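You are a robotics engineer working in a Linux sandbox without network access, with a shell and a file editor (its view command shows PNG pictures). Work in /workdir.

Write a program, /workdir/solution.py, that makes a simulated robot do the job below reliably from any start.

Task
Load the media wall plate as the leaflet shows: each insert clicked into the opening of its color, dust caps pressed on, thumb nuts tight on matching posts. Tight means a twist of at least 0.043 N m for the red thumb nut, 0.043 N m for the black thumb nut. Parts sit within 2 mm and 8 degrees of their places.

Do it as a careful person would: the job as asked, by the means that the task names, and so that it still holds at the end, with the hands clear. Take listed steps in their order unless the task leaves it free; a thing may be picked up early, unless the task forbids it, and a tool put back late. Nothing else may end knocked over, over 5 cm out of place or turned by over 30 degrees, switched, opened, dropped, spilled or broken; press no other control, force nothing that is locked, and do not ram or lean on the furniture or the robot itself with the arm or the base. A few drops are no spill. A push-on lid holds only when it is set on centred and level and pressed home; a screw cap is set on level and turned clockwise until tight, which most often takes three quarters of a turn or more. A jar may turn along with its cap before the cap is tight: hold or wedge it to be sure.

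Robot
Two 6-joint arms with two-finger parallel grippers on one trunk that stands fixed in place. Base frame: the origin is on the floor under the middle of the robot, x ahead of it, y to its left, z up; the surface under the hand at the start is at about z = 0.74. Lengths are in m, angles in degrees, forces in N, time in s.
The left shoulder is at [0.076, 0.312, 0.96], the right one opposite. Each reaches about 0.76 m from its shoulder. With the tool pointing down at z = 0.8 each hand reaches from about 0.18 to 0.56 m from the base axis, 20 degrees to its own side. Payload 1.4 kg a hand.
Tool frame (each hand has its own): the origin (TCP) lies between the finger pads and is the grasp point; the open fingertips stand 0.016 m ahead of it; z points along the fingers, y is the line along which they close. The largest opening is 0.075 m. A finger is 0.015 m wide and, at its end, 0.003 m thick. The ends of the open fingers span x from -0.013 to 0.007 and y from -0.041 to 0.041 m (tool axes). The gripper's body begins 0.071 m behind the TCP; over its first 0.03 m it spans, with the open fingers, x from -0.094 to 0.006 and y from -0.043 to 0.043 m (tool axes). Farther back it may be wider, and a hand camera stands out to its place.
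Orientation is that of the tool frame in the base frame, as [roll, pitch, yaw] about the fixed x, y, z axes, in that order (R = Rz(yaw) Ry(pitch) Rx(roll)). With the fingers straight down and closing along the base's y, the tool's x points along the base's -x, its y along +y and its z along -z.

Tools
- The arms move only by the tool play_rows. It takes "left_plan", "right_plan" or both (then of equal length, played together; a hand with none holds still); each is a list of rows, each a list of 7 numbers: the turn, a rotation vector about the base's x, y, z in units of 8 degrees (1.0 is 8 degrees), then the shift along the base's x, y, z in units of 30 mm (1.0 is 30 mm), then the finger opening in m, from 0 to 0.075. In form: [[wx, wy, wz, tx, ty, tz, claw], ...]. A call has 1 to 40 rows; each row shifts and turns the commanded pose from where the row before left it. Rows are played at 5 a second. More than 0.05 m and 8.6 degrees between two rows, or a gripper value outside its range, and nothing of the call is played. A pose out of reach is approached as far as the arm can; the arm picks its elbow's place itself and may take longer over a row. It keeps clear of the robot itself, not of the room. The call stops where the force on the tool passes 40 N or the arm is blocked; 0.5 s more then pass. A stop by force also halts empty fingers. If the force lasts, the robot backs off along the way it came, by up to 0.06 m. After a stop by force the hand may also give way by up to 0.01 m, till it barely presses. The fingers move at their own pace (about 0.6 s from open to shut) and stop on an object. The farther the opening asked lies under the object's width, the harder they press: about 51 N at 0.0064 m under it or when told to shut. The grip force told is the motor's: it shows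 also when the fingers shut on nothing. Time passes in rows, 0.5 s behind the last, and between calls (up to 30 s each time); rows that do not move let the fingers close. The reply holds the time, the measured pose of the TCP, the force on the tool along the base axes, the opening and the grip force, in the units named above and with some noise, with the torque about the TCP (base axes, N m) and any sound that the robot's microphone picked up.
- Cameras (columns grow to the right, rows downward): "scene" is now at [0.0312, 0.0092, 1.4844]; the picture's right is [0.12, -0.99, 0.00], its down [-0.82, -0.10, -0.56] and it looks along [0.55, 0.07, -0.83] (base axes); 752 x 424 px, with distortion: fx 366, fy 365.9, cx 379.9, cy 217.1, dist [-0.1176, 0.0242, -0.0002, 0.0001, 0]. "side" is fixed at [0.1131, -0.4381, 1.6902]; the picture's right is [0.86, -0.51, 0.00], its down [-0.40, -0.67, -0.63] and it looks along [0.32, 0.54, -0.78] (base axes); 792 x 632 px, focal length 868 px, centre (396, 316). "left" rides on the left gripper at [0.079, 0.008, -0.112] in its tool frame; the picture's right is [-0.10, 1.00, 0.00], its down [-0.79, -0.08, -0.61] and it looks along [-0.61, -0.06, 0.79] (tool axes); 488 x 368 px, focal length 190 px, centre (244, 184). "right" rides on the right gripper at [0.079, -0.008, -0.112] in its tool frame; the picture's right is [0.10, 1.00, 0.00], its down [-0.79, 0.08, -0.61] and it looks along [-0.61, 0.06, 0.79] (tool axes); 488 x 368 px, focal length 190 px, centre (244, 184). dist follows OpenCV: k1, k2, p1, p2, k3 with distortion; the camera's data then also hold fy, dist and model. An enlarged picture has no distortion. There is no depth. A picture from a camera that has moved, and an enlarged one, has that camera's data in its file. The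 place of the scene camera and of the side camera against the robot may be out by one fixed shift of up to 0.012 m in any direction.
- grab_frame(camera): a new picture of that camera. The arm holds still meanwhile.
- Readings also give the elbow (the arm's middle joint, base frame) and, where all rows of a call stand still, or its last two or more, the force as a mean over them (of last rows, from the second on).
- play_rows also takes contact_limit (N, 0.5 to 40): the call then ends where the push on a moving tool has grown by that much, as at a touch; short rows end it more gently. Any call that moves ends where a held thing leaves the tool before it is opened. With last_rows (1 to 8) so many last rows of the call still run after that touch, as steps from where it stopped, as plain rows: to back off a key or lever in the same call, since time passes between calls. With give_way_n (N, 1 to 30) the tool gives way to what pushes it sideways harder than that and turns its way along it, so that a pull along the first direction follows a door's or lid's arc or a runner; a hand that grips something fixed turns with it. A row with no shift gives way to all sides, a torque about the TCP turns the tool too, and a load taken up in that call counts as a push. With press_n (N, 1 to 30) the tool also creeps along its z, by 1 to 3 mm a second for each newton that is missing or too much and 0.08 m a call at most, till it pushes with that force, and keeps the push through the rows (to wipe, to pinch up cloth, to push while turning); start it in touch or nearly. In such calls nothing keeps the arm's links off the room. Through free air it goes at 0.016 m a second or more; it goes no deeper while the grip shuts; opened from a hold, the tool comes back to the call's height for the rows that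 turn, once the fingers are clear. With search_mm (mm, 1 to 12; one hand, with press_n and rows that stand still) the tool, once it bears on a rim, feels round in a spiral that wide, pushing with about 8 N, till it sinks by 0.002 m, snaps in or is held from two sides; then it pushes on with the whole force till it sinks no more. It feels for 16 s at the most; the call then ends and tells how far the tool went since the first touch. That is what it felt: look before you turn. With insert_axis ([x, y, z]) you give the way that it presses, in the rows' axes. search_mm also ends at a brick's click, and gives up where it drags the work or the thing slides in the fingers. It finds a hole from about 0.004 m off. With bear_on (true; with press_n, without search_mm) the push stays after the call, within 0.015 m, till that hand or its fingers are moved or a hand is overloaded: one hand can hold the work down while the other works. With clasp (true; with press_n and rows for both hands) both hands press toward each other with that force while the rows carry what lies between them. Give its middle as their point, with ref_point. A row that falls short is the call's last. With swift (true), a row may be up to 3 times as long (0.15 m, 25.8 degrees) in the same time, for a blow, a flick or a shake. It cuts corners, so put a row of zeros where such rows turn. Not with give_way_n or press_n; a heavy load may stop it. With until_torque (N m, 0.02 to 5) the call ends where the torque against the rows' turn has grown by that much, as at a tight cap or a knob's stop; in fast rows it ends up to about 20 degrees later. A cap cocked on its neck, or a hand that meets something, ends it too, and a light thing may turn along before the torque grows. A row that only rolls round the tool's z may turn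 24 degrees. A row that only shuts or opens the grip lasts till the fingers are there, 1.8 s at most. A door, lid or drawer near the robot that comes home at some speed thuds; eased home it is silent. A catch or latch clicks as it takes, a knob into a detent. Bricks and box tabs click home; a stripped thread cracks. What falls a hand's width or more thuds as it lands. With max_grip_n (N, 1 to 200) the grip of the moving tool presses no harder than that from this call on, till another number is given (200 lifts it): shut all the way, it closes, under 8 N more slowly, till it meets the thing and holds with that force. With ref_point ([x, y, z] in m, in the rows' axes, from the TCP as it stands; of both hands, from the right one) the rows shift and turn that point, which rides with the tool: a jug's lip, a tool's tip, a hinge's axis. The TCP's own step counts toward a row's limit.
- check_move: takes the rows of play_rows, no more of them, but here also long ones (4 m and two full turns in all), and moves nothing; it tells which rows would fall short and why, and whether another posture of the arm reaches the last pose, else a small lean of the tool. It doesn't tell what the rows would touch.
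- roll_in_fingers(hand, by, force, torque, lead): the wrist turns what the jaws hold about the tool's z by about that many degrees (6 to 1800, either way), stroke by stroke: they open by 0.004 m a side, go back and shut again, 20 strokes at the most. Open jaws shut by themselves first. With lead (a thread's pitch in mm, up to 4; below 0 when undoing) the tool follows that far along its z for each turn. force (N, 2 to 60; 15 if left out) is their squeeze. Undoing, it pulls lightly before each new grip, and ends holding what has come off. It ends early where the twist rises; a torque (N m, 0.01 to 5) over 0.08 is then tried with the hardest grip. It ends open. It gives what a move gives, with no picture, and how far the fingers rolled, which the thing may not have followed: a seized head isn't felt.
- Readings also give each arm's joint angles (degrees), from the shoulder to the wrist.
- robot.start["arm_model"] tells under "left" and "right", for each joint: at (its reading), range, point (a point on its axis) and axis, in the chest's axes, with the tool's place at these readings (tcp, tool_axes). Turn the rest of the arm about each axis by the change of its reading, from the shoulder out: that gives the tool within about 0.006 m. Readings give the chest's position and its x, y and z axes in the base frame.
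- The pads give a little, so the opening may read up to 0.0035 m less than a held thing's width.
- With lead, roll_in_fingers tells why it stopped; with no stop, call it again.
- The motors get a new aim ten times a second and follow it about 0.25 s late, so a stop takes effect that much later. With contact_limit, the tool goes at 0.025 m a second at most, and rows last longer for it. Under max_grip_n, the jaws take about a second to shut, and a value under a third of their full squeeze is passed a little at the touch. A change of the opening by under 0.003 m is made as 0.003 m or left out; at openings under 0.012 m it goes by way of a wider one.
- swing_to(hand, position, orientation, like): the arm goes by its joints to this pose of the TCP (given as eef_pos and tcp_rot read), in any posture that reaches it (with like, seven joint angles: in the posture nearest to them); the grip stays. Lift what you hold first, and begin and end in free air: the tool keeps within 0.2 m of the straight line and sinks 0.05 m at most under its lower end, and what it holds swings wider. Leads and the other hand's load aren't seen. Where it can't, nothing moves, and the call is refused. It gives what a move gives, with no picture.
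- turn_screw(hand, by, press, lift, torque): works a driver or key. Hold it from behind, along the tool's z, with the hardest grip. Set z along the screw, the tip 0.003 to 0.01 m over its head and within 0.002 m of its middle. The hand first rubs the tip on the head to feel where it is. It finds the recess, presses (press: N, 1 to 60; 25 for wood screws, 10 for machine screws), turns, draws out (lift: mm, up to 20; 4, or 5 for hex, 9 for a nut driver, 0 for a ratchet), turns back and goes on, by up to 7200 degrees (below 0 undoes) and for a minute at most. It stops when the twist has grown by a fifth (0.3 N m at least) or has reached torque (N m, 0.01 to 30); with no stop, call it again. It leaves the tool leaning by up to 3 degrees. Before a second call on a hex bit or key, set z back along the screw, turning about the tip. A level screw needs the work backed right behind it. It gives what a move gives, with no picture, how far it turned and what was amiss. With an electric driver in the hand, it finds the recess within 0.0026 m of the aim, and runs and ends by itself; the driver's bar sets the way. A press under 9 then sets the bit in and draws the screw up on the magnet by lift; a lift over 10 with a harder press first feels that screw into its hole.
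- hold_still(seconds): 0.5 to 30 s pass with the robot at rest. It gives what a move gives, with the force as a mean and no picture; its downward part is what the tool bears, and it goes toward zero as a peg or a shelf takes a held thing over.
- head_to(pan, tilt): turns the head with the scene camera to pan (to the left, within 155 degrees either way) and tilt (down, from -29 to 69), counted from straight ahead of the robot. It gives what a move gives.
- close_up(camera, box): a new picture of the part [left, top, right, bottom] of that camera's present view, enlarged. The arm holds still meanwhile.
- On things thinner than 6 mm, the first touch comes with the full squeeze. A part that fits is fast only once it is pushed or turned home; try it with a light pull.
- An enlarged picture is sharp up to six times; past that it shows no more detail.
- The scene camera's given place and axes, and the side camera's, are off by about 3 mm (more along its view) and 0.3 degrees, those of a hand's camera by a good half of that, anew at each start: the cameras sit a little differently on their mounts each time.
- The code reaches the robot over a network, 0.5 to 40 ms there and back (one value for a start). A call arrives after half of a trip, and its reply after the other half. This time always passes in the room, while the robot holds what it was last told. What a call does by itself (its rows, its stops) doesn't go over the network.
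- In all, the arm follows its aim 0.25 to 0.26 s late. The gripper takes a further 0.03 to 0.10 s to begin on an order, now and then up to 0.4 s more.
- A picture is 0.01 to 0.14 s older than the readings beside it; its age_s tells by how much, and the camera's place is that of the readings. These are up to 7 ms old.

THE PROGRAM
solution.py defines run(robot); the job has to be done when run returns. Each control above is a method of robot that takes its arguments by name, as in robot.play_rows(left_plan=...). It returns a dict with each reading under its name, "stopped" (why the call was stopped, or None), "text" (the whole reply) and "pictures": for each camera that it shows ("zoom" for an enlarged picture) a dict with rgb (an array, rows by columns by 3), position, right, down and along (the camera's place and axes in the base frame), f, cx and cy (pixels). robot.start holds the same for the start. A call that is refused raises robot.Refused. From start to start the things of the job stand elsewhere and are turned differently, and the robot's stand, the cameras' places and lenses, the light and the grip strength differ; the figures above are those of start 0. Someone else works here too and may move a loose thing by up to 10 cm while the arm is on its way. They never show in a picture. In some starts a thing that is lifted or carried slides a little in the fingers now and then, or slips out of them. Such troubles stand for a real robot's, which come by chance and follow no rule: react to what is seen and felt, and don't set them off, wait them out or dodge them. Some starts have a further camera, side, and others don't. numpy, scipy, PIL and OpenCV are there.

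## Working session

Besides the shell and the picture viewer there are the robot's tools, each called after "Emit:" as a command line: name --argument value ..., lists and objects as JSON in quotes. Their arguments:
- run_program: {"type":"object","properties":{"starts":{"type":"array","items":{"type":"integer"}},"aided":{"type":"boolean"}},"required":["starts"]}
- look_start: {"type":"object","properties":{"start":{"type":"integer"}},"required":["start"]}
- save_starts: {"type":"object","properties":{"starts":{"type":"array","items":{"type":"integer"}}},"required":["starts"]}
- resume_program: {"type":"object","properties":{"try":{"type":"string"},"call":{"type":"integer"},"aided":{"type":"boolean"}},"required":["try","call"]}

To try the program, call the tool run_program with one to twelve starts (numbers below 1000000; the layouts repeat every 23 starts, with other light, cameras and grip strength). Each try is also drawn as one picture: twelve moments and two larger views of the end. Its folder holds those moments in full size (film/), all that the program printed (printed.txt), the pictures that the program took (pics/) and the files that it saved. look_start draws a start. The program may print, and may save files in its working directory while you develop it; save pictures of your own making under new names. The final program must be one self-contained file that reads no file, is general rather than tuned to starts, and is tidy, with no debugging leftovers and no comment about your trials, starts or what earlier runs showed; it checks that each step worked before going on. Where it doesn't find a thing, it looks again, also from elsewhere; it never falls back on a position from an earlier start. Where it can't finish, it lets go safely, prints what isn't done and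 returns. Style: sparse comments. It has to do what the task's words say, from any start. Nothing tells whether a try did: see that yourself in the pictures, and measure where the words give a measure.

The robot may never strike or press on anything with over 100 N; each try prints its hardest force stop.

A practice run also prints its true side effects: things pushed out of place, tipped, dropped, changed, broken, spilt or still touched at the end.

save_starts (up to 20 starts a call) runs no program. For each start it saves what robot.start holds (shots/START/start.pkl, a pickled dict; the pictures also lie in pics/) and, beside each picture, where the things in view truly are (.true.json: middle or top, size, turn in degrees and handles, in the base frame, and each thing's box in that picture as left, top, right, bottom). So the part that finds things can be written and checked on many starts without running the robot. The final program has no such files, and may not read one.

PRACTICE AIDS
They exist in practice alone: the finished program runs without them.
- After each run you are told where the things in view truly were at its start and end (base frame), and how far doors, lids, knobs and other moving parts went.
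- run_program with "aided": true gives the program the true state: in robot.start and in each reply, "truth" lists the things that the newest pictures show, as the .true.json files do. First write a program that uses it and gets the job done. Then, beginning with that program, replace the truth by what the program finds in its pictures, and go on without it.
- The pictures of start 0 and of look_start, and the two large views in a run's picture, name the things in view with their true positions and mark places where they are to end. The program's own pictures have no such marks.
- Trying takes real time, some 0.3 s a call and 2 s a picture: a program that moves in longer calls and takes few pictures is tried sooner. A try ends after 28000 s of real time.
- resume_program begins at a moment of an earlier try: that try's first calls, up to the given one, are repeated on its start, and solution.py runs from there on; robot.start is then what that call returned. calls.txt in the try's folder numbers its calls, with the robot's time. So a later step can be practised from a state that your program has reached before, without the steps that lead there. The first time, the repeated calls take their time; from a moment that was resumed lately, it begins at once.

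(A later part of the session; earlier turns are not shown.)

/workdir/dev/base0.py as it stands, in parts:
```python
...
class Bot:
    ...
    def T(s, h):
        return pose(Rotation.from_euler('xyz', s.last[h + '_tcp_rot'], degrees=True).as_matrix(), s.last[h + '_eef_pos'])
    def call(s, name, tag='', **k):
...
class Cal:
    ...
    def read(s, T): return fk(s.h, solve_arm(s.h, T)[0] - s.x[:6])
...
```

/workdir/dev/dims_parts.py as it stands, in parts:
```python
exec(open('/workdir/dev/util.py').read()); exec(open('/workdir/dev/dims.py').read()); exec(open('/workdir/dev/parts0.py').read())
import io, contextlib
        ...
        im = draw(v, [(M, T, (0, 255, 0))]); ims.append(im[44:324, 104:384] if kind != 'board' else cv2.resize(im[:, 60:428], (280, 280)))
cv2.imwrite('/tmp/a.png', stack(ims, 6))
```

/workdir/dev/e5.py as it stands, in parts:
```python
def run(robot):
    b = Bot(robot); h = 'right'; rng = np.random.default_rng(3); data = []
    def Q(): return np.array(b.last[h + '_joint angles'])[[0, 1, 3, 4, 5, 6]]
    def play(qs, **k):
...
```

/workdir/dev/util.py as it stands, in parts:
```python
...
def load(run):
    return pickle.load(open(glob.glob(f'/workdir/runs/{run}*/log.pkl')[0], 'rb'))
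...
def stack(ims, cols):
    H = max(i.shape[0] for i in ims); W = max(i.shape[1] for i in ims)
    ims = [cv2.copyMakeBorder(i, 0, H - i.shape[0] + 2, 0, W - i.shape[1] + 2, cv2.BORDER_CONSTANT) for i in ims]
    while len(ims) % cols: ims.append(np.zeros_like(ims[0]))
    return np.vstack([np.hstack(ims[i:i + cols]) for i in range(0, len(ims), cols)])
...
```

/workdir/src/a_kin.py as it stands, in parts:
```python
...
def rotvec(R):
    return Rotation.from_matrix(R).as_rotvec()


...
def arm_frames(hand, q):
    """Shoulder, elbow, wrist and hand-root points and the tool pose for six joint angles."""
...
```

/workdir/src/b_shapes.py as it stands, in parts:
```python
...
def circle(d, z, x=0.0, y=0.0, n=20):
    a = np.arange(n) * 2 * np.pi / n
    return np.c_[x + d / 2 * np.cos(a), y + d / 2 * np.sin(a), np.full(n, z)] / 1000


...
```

Emit:
run_program --starts '[5,9]' --aided true

```text
start 5: the program ran to its end; ended at 216 s after 144 calls; force stops 1, the hardest at 40 N; side effects: none; picture: runs/009_start5/film.png
truly, at the start (base frame, m): wall plate holder middle [0.544, -0.019, 0.76], turned -85.0 degrees; grey video coupler middle [0.58, 0.247, 0.783], turned -102.0 degrees; orange data jack middle [0.569, 0.198, 0.782], turned -102.0 degrees; blue data jack middle [0.559, 0.149, 0.782], turned -102.0 degrees; black speaker post middle [0.526, -0.222, 0.76], turned -75.0 degrees; white coax coupler middle [0.505, -0.164, 0.751], turned 85.0 degrees; red speaker post middle [0.615, -0.275, 0.748], turned 92.0 degrees; dust cap middle [0.604, 0.141, 0.746], turned -144.0 degrees; dust cap middle [0.502, 0.182, 0.758], turned -102.0 degrees; red thumb nut middle [0.482, -0.214, 0.76], turned 8.0 degrees; black thumb nut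 middle [0.51, -0.29, 0.76], turned -90.0 degrees; jack parts board middle [0.538, 0.205, 0.758], turned -102.0 degrees; post parts board middle [0.54, -0.26, 0.758], turned -90.0 degrees
truly, at the end (base frame, m): wall plate holder middle [0.544, -0.019, 0.76], turned -85.0 degrees; grey video coupler middle [0.58, 0.247, 0.783], turned -102.0 degrees; orange data jack middle [0.569, 0.198, 0.782], turned -102.0 degrees; blue data jack middle [0.559, 0.149, 0.782], turned -102.0 degrees; black speaker post middle [0.526, -0.222, 0.76], turned -75.0 degrees; white coax coupler middle [0.505, -0.164, 0.751], turned 85.0 degrees; red speaker post middle [0.615, -0.275, 0.748], turned 92.0 degrees; dust cap middle [0.604, 0.141, 0.746], turned -144.0 degrees; dust cap middle [0.502, 0.182, 0.758], turned -102.0 degrees; red thumb nut middle [0.482, -0.214, 0.76], turned 8.0 degrees; black thumb nut middle [0.51, -0.29, 0.76], turned -90.0 degrees; post parts board middle [0.54, -0.26, 0.758], turned -90.0 degrees; jack parts board middle [0.538, 0.205, 0.758], turned -102.0 degrees; wall plate leaflet middle [0.803, 0.067, 0.873], turned -90.0 degrees

start 9: the program ran to its end; ended at 215 s after 144 calls; force stops 1, the hardest at 45 N; side effects: none; picture: runs/009_start9/film.png
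truly, at the start (base frame, m): wall plate holder middle [0.548, 0.135, 0.76], turned -82.0 degrees; grey video coupler middle [0.572, 0.4, 0.783], turned -90.0 degrees; orange data jack middle [0.572, 0.35, 0.782], turned -90.0 degrees; blue data jack middle [0.572, 0.3, 0.782], turned -90.0 degrees; black speaker post middle [0.489, -0.091, 0.76], turned 148.0 degrees; white coax coupler middle [0.625, -0.117, 0.75], turned -17.0 degrees; red speaker post middle [0.621, -0.218, 0.75], turned -49.0 degrees; dust cap middle [0.484, 0.408, 0.758], turned -144.0 degrees; dust cap middle [0.461, 0.297, 0.749], turned -107.0 degrees; red thumb nut middle [0.503, -0.041, 0.76], turned 80.0 degrees; black thumb nut middle [0.51, -0.14, 0.76], turned -90.0 degrees; jack parts board middle [0.54, 0.35, 0.758], turned -90.0 degrees
truly, at the end (base frame, m): wall plate holder middle [0.548, 0.135, 0.76], turned -82.0 degrees; grey video coupler middle [0.572, 0.4, 0.783], turned -90.0 degrees; orange data jack middle [0.572, 0.35, 0.782], turned -90.0 degrees; blue data jack middle [0.572, 0.3, 0.782], turned -90.0 degrees; black speaker post middle [0.489, -0.091, 0.76], turned 148.0 degrees; white coax coupler middle [0.625, -0.117, 0.75], turned -17.0 degrees; red speaker post middle [0.621, -0.218, 0.75], turned -49.0 degrees; dust cap middle [0.484, 0.408, 0.758], turned -144.0 degrees; dust cap middle [0.461, 0.297, 0.749], turned -107.0 degrees; red thumb nut middle [0.503, -0.041, 0.76], turned 80.0 degrees; black thumb nut middle [0.51, -0.14, 0.76], turned -90.0 degrees; post parts board middle [0.54, -0.11, 0.758], turned -90.0 degrees; jack parts board middle [0.54, 0.35, 0.758], turned -90.0 degrees
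```

```bash
cd /workdir; cat runs/009_start5/out.txt; python3 -c "import matplotlib; print(matplotlib.__version__)"; cat > /tmp/v.py <<'EOF'
exec(open('/workdir/dev/util.py').read())
def jac(h, q):
    T = arm_frames(h, q)[1]; J = []
    for i in range(6):
        T2 = arm_frames(h, q + np.eye(6)[i] * 1e-3)[1]
        J.append(np.r_[T2[:3, 3] - T[:3, 3], rotvec(T2[:3, :3] @ T[:3, :3].T)] / np.radians(1e-3))
    return np.array(J).T
def Q(r, h='right'):
    q = np.array(r[h + '_joint angles'])[[0, 1, 3, 4, 5, 6]]
    J = jac(h, q)[:3] * np.pi / 180; e = r[h + '_eef_pos'] - arm_frames(h, q)[1][:3, 3]
    return q + J.T @ np.linalg.solve(J @ J.T + np.eye(3) * 1e-6 * 1.5, e)
panels = [[np.full((200, 250, 3), 255, np.uint8) for j in range(6)] for _ in range(4)]
for si, s in enumerate((5, 9)):
    D = pickle.load(open(f'runs/009_start{s}/data.pkl', 'rb'))
    for d in D:
        if d[0] == 'pulse':
            _, pi, mode, q, A, r0, r1 = d; dq = Q(r1) - Q(r0); a = q + A - Q(r0)
            for j in range(6):
                im = panels[si * 2 + pi][j]; sc = [100, 25, 40, 40, 40, 60][j]
                cv2.line(im, (0, 100), (250, 100), (200, 200, 200)); cv2.line(im, (125, 0), (125, 200), (200, 200, 200))
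                cv2.putText(im, '%.2f' % (125 / sc), (215, 112), 0, 0.4, (0, 0, 0)); cv2.putText(im, '%.2f' % (100 / sc / 1.5), (128, 12), 0, 0.4, (0, 0, 0))
                cv2.circle(im, (int(125 + a[j] * sc), int(100 - dq[j] * sc * 1.5)), 2, [(0, 0, 255), (0, 160, 0), (255, 0, 0)][mode], -1)
    P = [d for d in D if d[0] == 'press']
    tau = np.array([-jac('right', d[2]).T @ np.r_[d[3]['right_mean force'], d[3]['right_torque']] for d in P]); dq = np.radians([d[1] - d[2] for d in P])
    print('kp', (tau * dq).sum(0) / (dq * dq).sum(0)); 
    if si == 0: print(np.round(np.c_[np.degrees(dq), tau], 2)[::2])
cv2.imwrite('/tmp/a.png', stack(sum(panels, []), 6))
EOF
python3 /tmp/v.py
```

```text
[ 0.4188 -0.0413  0.7909] [ 0.42 -0.05  0.78] [-0.7, 0.2, 1.8] [-0.21, 0.25, 0.95] [0.04, 0.1, 0.06] None
[ 0.4169 -0.0429  0.7698] [ 0.42 -0.05  0.76] [-2.2, 0.0, 6.5] [-1.57, 0.1, 4.53] [-0.05, 0.07, 0.01] None
[ 0.4169 -0.0428  0.7686] [ 0.42  -0.05   0.752] [-4.5, -0.6, 12.0] [-4.2, -1.33, 9.7] [-0.04, 0.11, -0.04] None
[ 0.4167 -0.0429  0.7677] [ 0.42  -0.05   0.744] [-7.6, -3.1, 17.0] [-6.88, -2.28, 15.27] [-0.06, 0.17, -0.06] None
[ 0.4165 -0.0426  0.767 ] [ 0.42  -0.05   0.736] [-10.1, -5.1, 21.4] [-9.96, -4.53, 20.54] [-0.1, 0.22, -0.05] None
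[ 0.4165 -0.0427  0.7661] [ 0.42  -0.05   0.728] [-13.1, -5.6, 27.2] [-12.51, -5.15, 26.6] [-0.13, 0.25, -0.04] None
[ 0.4154 -0.0435  0.7621] [ 0.42 -0.05  0.72] [-16.5, -6.0, 32.9] [-15.61, -6.27, 32.71] [-0.12, 0.28, -0.04] None
[ 0.4177 -0.0429  0.7699] [ 0.42  -0.05   0.712] [-0.3, -0.6, 1.6] [-16.77, -7.79, 35.65] [-0.04, 0.03, -0.02] stopped in row 4 (right hand): the force on the tool passed its limit at 40 N (the readings are from after the stop); the commanded pose is now the measured one
[ 0.4172 -0.0426  0.7691] [ 0.42  -0.05   0.704] [-3.5, -2.2, 8.2] [-2.73, -1.72, 7.22] [-0.02, 0.11, 0.03] None
[ 0.4171 -0.0425  0.7683] [ 0.42  -0.05   0.696] [-6.4, -4.0, 14.0] [-5.13, -3.45, 13.4] [-0.07, 0.12, 0.02] None
[ 0.4188 -0.0455  0.7678] [ 0.43  -0.06   0.696] [-10.1, -4.2, 20.1] [-10.52, -3.76, 20.35] [-0.12, 0.15, -0.05] None
[ 0.4205 -0.0482  0.7675] [ 0.44  -0.07   0.696] [-11.6, -1.9, 17.2] [-11.48, -1.96, 17.45] [-0.06, 0.15, -0.07] None
[ 0.4195 -0.0459  0.7688] [ 0.43  -0.06   0.706] [-6.5, -2.0, 12.9] [-6.65, -2.3, 12.93] [-0.05, 0.09, 0.06] None
[ 0.4178 -0.0428  0.7708] [ 0.42  -0.05   0.716] [0.6, 0.3, -0.1] [0.63, 0.14, 0.32] [-0.02, 0.05, 0.04] None
[ 0.4096 -0.0309  0.7719] [ 0.41  -0.04   0.726] [0.5, 0.0, -0.5] [1.0, 0.53, -0.57] [0.05, 0.04, 0.05] None
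[ 0.3986 -0.0223  0.7741] [ 0.4   -0.03   0.736] [1.5, 0.0, -1.3] [1.21, 0.88, -1.28] [0.02, -0.04, 0.04] None
kp [50.936  28.0336 24.8777  1.7527  6.3189  3.9965]
[[ -0.55   1.39   0.66  -1.24   0.98  -0.69  -0.2    0.34   0.21   0.04   0.15  -0.01]
 [ -0.55   2.72   0.57  -3.09   0.88  -0.69  -0.56   3.17   0.82  -0.07   0.11  -0.05]
 [ -0.65   5.23   0.67  -5.7    0.88  -0.59  -0.9    6.34   0.93  -0.58   0.1   -0.02]
 [ -0.65   7.46   0.44  -8.2    0.88  -0.39  -1.73  10.18   1.68  -0.74   0.28  -0.04]
 [ -0.85  11.47   0.29 -11.46   0.48  -0.09  -0.12   2.32   0.54  -0.1   -0.01   0.04]
 [ -2.04  13.06  -0.72 -12.41   0.51  -1.25  -1.28   6.29   0.91  -0.56   0.23  -0.04]
 [ -0.74  11.35  -0.   -11.52   3.81  -0.45  -0.92   4.05   0.64  -0.34   0.32   0.  ]
 [ -0.23   7.34   1.6   -8.72   2.06   0.59   0.03  -0.03   0.3    0.19   0.06   0.  ]]
kp [56.5691 29.3633 21.5888  2.3322  6.3868  3.5053]Traceback (most recent call last):
  File "<string>", line 1, in <module>
    import matplotlib; print(matplotlib.__version__)
    ^^^^^^^^^^^^^^^^^
ModuleNotFoundError: No module named 'matplotlib'
```

View /tmp/a.png

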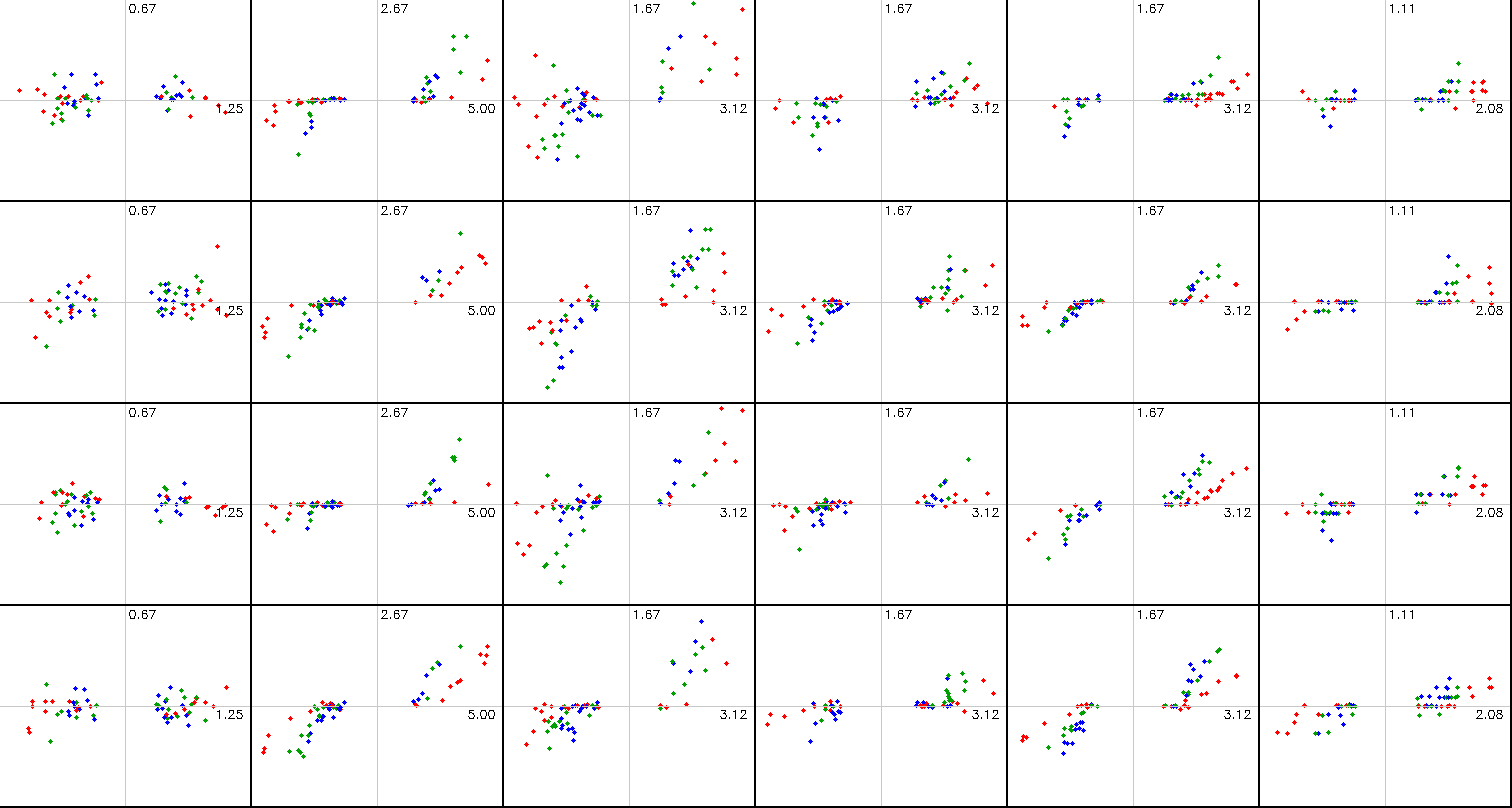

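```bash
cd /workdir && ls -la . src dev runs && wc -l src/* dev/*.py
```

```text
.:
total 68
drwxr-xr-x  8 agent agent  4096 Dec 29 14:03 .
drwxr-xr-x 22 root  root   4096 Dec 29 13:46 ..
drwxr-xr-x  2 agent agent  4096 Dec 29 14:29 dev
drwxr-xr-x  2 agent agent  4096 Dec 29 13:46 pics
drwxr-xr-x 17 agent agent  4096 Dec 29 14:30 runs
drwxr-xr-x 42 agent agent  4096 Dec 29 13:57 shots
-rw-r--r--  1 agent agent 25661 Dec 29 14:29 solution.py
drwxr-xr-x  2 agent agent  4096 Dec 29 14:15 src
drwxr-xr-x  3 agent agent  4096 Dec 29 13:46 start0
-rw-r--r--  1 agent agent   647 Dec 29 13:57 tools_list.py

dev:
total 72
drwxr-xr-x 2 agent agent 4096 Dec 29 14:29 .
drwxr-xr-x 8 agent agent 4096 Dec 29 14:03 ..
-rw-r--r-- 1 agent agent 5284 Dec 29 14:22 base0.py
-rw-r--r-- 1 agent agent 1106 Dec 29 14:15 cal1.py
-rw-r--r-- 1 agent agent 2487 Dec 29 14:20 cal2.py
-rw-r--r-- 1 agent agent 1808 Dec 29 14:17 dims.py
-rw-r--r-- 1 agent agent 2081 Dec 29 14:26 dims_parts.py
-rw-r--r-- 1 agent agent 1374 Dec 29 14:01 e1.py
-rw-r--r-- 1 agent agent 2335 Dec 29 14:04 e2.py
-rw-r--r-- 1 agent agent 2373 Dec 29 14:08 e3.py
-rw-r--r-- 1 agent agent 2019 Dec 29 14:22 e4.py
-rw-r--r-- 1 agent agent 1633 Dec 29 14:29 e5.py
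-rw-r--r-- 1 agent agent  705 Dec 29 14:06 mont.py
-rw-r--r-- 1 agent agent 2323 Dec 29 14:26 parts0.py
-rw-r--r-- 1 agent agent 1984 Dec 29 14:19 plate0.py
-rw-r--r-- 1 agent agent  967 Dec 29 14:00 t_kin.py
-rw-r--r-- 1 agent agent 2122 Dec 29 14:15 util.py

runs:
total 68
drwxr-xr-x 17 agent agent 4096 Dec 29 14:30 .
drwxr-xr-x  8 agent agent 4096 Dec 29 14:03 ..
drwxr-xr-x  4 agent agent 4096 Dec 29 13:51 002_start0
drwxr-xr-x  4 agent agent 4096 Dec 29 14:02 004_start0
drwxr-xr-x  4 agent agent 4096 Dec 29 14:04 005_start0
drwxr-xr-x  4 agent agent 4096 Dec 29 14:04 005_start1
drwxr-xr-x  4 agent agent 4096 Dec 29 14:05 006_start0
drwxr-xr-x  4 agent agent 4096 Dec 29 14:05 006_start1
drwxr-xr-x  4 agent agent 4096 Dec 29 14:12 007_start0
drwxr-xr-x  4 agent agent 4096 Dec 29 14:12 007_start1
drwxr-xr-x  4 agent agent 4096 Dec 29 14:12 007_start11
drwxr-xr-x  4 agent agent 4096 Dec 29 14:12 007_start2
drwxr-xr-x  4 agent agent 4096 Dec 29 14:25 008_start13
drwxr-xr-x  4 agent agent 4096 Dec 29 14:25 008_start16
drwxr-xr-x  4 agent agent 4096 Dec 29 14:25 008_start3
drwxr-xr-x  4 agent agent 4096 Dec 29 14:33 009_start5
drwxr-xr-x  4 agent agent 4096 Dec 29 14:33 009_start9

src:
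total 28
drwxr-xr-x 2 agent agent 4096 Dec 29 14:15 .
drwxr-xr-x 8 agent agent 4096 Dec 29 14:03 ..
-rw-r--r-- 1 agent agent 3305 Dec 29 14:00 a_kin.py
-rw-r--r-- 1 agent agent 5356 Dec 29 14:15 b_shapes.py
-rw-r--r-- 1 agent agent 8099 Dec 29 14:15 d_vision.py
  105 src/a_kin.py
  116 src/b_shapes.py
  156 src/d_vision.py
   93 dev/base0.py
   17 dev/cal1.py
   32 dev/cal2.py
   28 dev/dims.py
   34 dev/dims_parts.py
   26 dev/e1.py
   41 dev/e2.py
   41 dev/e3.py
   33 dev/e4.py
   24 dev/e5.py
   12 dev/mont.py
   21 dev/parts0.py
   30 dev/plate0.py
   21 dev/t_kin.py
   33 dev/util.py
  863 total
```

```bash
cd /workdir && cat src/a_kin.py src/b_shapes.py
```

```text
import time

import cv2
import numpy as np
from scipy.optimize import least_squares
from scipy.spatial.transform import Rotation

HANDS = ('left', 'right')
X, Y, Z = np.eye(3)


def unit(v):
    v = np.asarray(v, float)
    return v / max(np.linalg.norm(v), 1e-12)


def rot(axis, degrees):
    return cv2.Rodrigues(unit(axis) * np.radians(degrees))[0]


def rotvec(R):
    return Rotation.from_matrix(R).as_rotvec()


def angle(R):
    return np.degrees(np.arccos(np.clip((np.trace(R[:3, :3]) - 1) / 2, -1, 1)))


def between(a, b):
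    return np.degrees(np.arccos(np.clip(unit(a) @ unit(b), -1, 1)))


def pose(R=None, p=(0, 0, 0)):
    T = np.eye(4)
    if R is not None:
        T[:3, :3] = R
    T[:3, 3] = p
    return T


def inv(T):
    return pose(T[:3, :3].T, -T[:3, :3].T @ T[:3, 3])


def apply(T, points):
    return np.asarray(points, float) @ T[:3, :3].T + T[:3, 3]


def shifted(T, d):
    return pose(T[:3, :3], T[:3, 3] + d)


def twist(v):
    return pose(cv2.Rodrigues(np.array(v[:3], float))[0], v[3:6])


def blend(A, B, s):
    turn = cv2.Rodrigues(s * rotvec(B[:3, :3] @ A[:3, :3].T))[0]
    return pose(turn @ A[:3, :3], (1 - s) * A[:3, 3] + s * B[:3, 3])


DOWN = np.diag([-1.0, 1.0, -1.0])
UPPER, FORE, FORE_BEND = 0.264, np.hypot(0.245, 0.06), np.arctan2(0.06, 0.245)
WRIST, HAND, HAND_OFF = 0.074, 0.1663, 0.044
LOW = np.array([-148, -88, 2, -88, 2, -118.0])
HIGH = np.array([173, 118, 175, 88, 178, 118.0])


def side_of(hand):
    return 1.0 if hand == 'left' else -1.0


def solve_arm(hand, T):
    """Joint angles for a stack of tool poses, and the room left in reach (m) and joint range (degrees)."""
    T = np.asarray(T, float)
    s = side_of(hand)
    R = T[..., :3, :3]
    w = T[..., :3, 3] - R @ np.array([HAND_OFF, 0, HAND]) - np.array([0.06, 0.3 * s, 0.96])
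    az = np.arctan2(w[..., 1], w[..., 0])
    c, n = np.cos(az)[..., None], np.sin(az)[..., None]
    M = np.stack([c * R[..., 0, :] + n * R[..., 1, :], c * R[..., 1, :] - n * R[..., 0, :], R[..., 2, :]], -2) @ DOWN
    pitch = np.arctan2(M[..., 0, 2], M[..., 2, 2])
    sway = -np.arcsin(np.clip(M[..., 1, 2], -1, 1))
    roll = np.arctan2(M[..., 1, 0], M[..., 1, 1])
    r = np.hypot(w[..., 0], w[..., 1]) - 0.02 + WRIST * np.sin(pitch)
    h = w[..., 2] + WRIST * np.cos(pitch)
    d = np.maximum(np.hypot(r, h), 1e-6)
    bend = np.arccos(np.clip((d * d - UPPER ** 2 - FORE ** 2) / (2 * UPPER * FORE), -1, 1))
    q1 = np.arctan2(r, h) - np.arctan2(FORE * np.sin(bend), UPPER + FORE * np.cos(bend))
    q2 = bend + FORE_BEND
    q = np.degrees(np.stack([-s * az, q1, q2, pitch + np.pi - q1 - q2, np.pi / 2 + s * sway, s * roll], -1))
    return q, UPPER + FORE - d, np.minimum(q - LOW, HIGH - q).min(-1)


def arm_frames(hand, q):
    """Shoulder, elbow, wrist and hand-root points and the tool pose for six joint angles."""
    s = side_of(hand)
    A = rot(Z, -s * q[0])
    shoulder = np.array([0.06, 0.3 * s, 0.96]) + A @ [0.02, 0, 0]
    elbow = shoulder + A @ rot(Y, q[1]) @ [0, 0, UPPER]
    wrist = elbow + A @ rot(Y, q[1] + q[2] - 90) @ [0.245, 0, 0.06]
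    B = A @ rot(Y, q[1] + q[2] + q[3] - 180)
    root = wrist - B @ [0, 0, WRIST]
    R = B @ rot(X, s * (q[4] - 90)) @ rot(Z, s * q[5]) @ DOWN
    return np.array([shoulder, elbow, wrist, root]), pose(R, root + R @ [HAND_OFF, 0, HAND])


# ---------------------------------------------------------------- shapes


class Solid:
    """A convex body between two matching outlines."""

    def __init__(self, low, high, paint=None, round_=False, edges=True):
        low, high = np.asarray(low, float), np.asarray(high, float)
        n = len(low)
        self.points, self.paint = np.vstack([low, high]), paint
        self.middle = self.points.mean(0)
        self.radius = np.linalg.norm(self.points - self.middle, axis=1).max()
        self.faces = [[i, (i + 1) % n, n + (i + 1) % n, n + i] for i in range(n)] + [list(range(n)), list(range(n, 2 * n))]
        normals = []
        for face in self.faces:
            p = self.points[face]
            normal = unit(np.cross(p - p.mean(0), np.roll(p, -1, 0) - p.mean(0)).sum(0))
            normals.append(normal if normal @ (p.mean(0) - self.middle) > 0 else -normal)
        self.normals = np.array(normals)
        self.levels = (self.points @ self.normals.T).max(0)
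        self.edges = []
        for i in range(n if edges else 0):
            j = (i + 1) % n
            self.edges += [(low[i], high[i], normals[i - 1], normals[i], round_),
                           (low[i], low[j], normals[i], normals[n], edges == 'outline'),
                           (high[i], high[j], normals[i], normals[n + 1], edges == 'outline')]

    def hides(self, points, eye):
        height = points @ self.normals.T - self.levels
        rate = (eye - points) @ self.normals.T
        t = -height / np.where(np.abs(rate) < 1e-12, 1e-12, rate)
        enter = np.where(rate < 0, t, 0).max(1)
        leave = np.where(rate >= 0, t, 1).min(1)
        return (leave - enter) * np.linalg.norm(eye - points, axis=1) > 3e-4

    def distance(self, points):
        return (points @ self.normals.T - self.levels).max(-1)


def rectangle(w, d, z, x=0.0, y=0.0):
    return np.array([[x + i * w / 2, y + j * d / 2, z] for i, j in ((-1, -1), (1, -1), (1, 1), (-1, 1))]) / 1000


def circle(d, z, x=0.0, y=0.0, n=20):
    a = np.arange(n) * 2 * np.pi / n
    return np.c_[x + d / 2 * np.cos(a), y + d / 2 * np.sin(a), np.full(n, z)] / 1000


def box(w, d, z0, z1, paint=None, x=0.0, y=0.0, **k):
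    return Solid(rectangle(w, d, z0, x, y), rectangle(w, d, z1, x, y), paint, **k)


def rod(d, z0, z1, paint=None, top=None, **k):
    return Solid(circle(d, z0), circle(top or d, z1), paint, round_=True, **k)


class Model:
    """Solids and drawn outlines, sampled along their edges and over their faces."""

    def __init__(self, solids, outlines=(), step=0.001, spots=None):
        self.solids = solids
        self.points = np.vstack([s.points for s in solids])
        self.middle = (self.points.min(0) + self.points.max(0)) / 2
        self.radius = np.linalg.norm(self.points - self.middle, axis=1).max()
        edges = [e for s in solids for e in s.edges]
        for outline, normal in outlines:
            edges += [(a, b, normal, normal, False) for a, b in zip(outline, np.roll(outline, -1, 0))]
        rows = []
        for a, b, na, nb, smooth in edges:
            n = max(1, int(np.linalg.norm(b - a) / step))
            rows += [[*(a + (b - a) * (i + 0.5) / n), *unit(b - a), *na, *nb, smooth] for i in range(n)]
        rows = np.array(rows).reshape(-1, 13)
        rows = rows[self.distance(rows[:, :3]) > -5e-5]
        self.at, self.way, self.na, self.nb = (rows[:, i:i + 3] for i in (0, 3, 6, 9))
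        self.smooth = rows[:, 12] > 0
        self.spot, self.spot_normal, self.spot_paint = self.cover(spots or 2 * step)

    def cover(self, step):
        rng, points, normals, paints = np.random.default_rng(0), [], [], []
        for s in self.solids:
            for face, normal in zip(s.faces, s.normals):
                p = s.points[face]
                area = np.linalg.norm(np.cross(p - p[0], np.roll(p, -1, 0) - p[0]).sum(0)) / 2
                for _ in range(int(area / step ** 2 + rng.random())):
                    i, u, v = rng.integers(len(p)), rng.random(), np.sqrt(rng.random())
                    q = p.mean(0) + 0.9 * v * (u * p[i] + (1 - u) * p[i - 1] - p.mean(0))
                    points.append(q), normals.append(normal), paints.append(s.paint or '')
        points, normals = np.array(points).reshape(-1, 3), np.array(normals).reshape(-1, 3)
        free = self.distance(points + 2e-4 * normals) > 0
        return points[free], normals[free], np.array(paints)[free]

    def distance(self, points):
        return np.min([s.distance(points) for s in self.solids], axis=0)

    def hides(self, points, eye):
        hidden = np.zeros(len(points), bool)
        for s in self.solids:
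            hidden |= s.hides(points, eye)
        return hidden

    def edges_seen(self, eye):
        ray = eye - self.at
        ray /= np.linalg.norm(ray, axis=1)[:, None]
        a, b = (self.na * ray).sum(1), (self.nb * ray).sum(1)
        outline = (a > 0) != (b > 0)
        i = np.flatnonzero(outline | (~self.smooth & (np.minimum(a, b) > 0.12)))
        return i[~self.hides(self.at[i] + 5e-5 * (self.na[i] + self.nb[i]), eye)]

    def spots_seen(self, eye):
        ray = eye - self.spot
        facing = (self.spot_normal * ray).sum(1) / np.linalg.norm(ray, axis=1)
        i = np.flatnonzero(facing > 0.15)
        i = i[~self.hides(self.spot[i] + 1e-4 * self.spot_normal[i], eye)]
        return i, facing[i]
```

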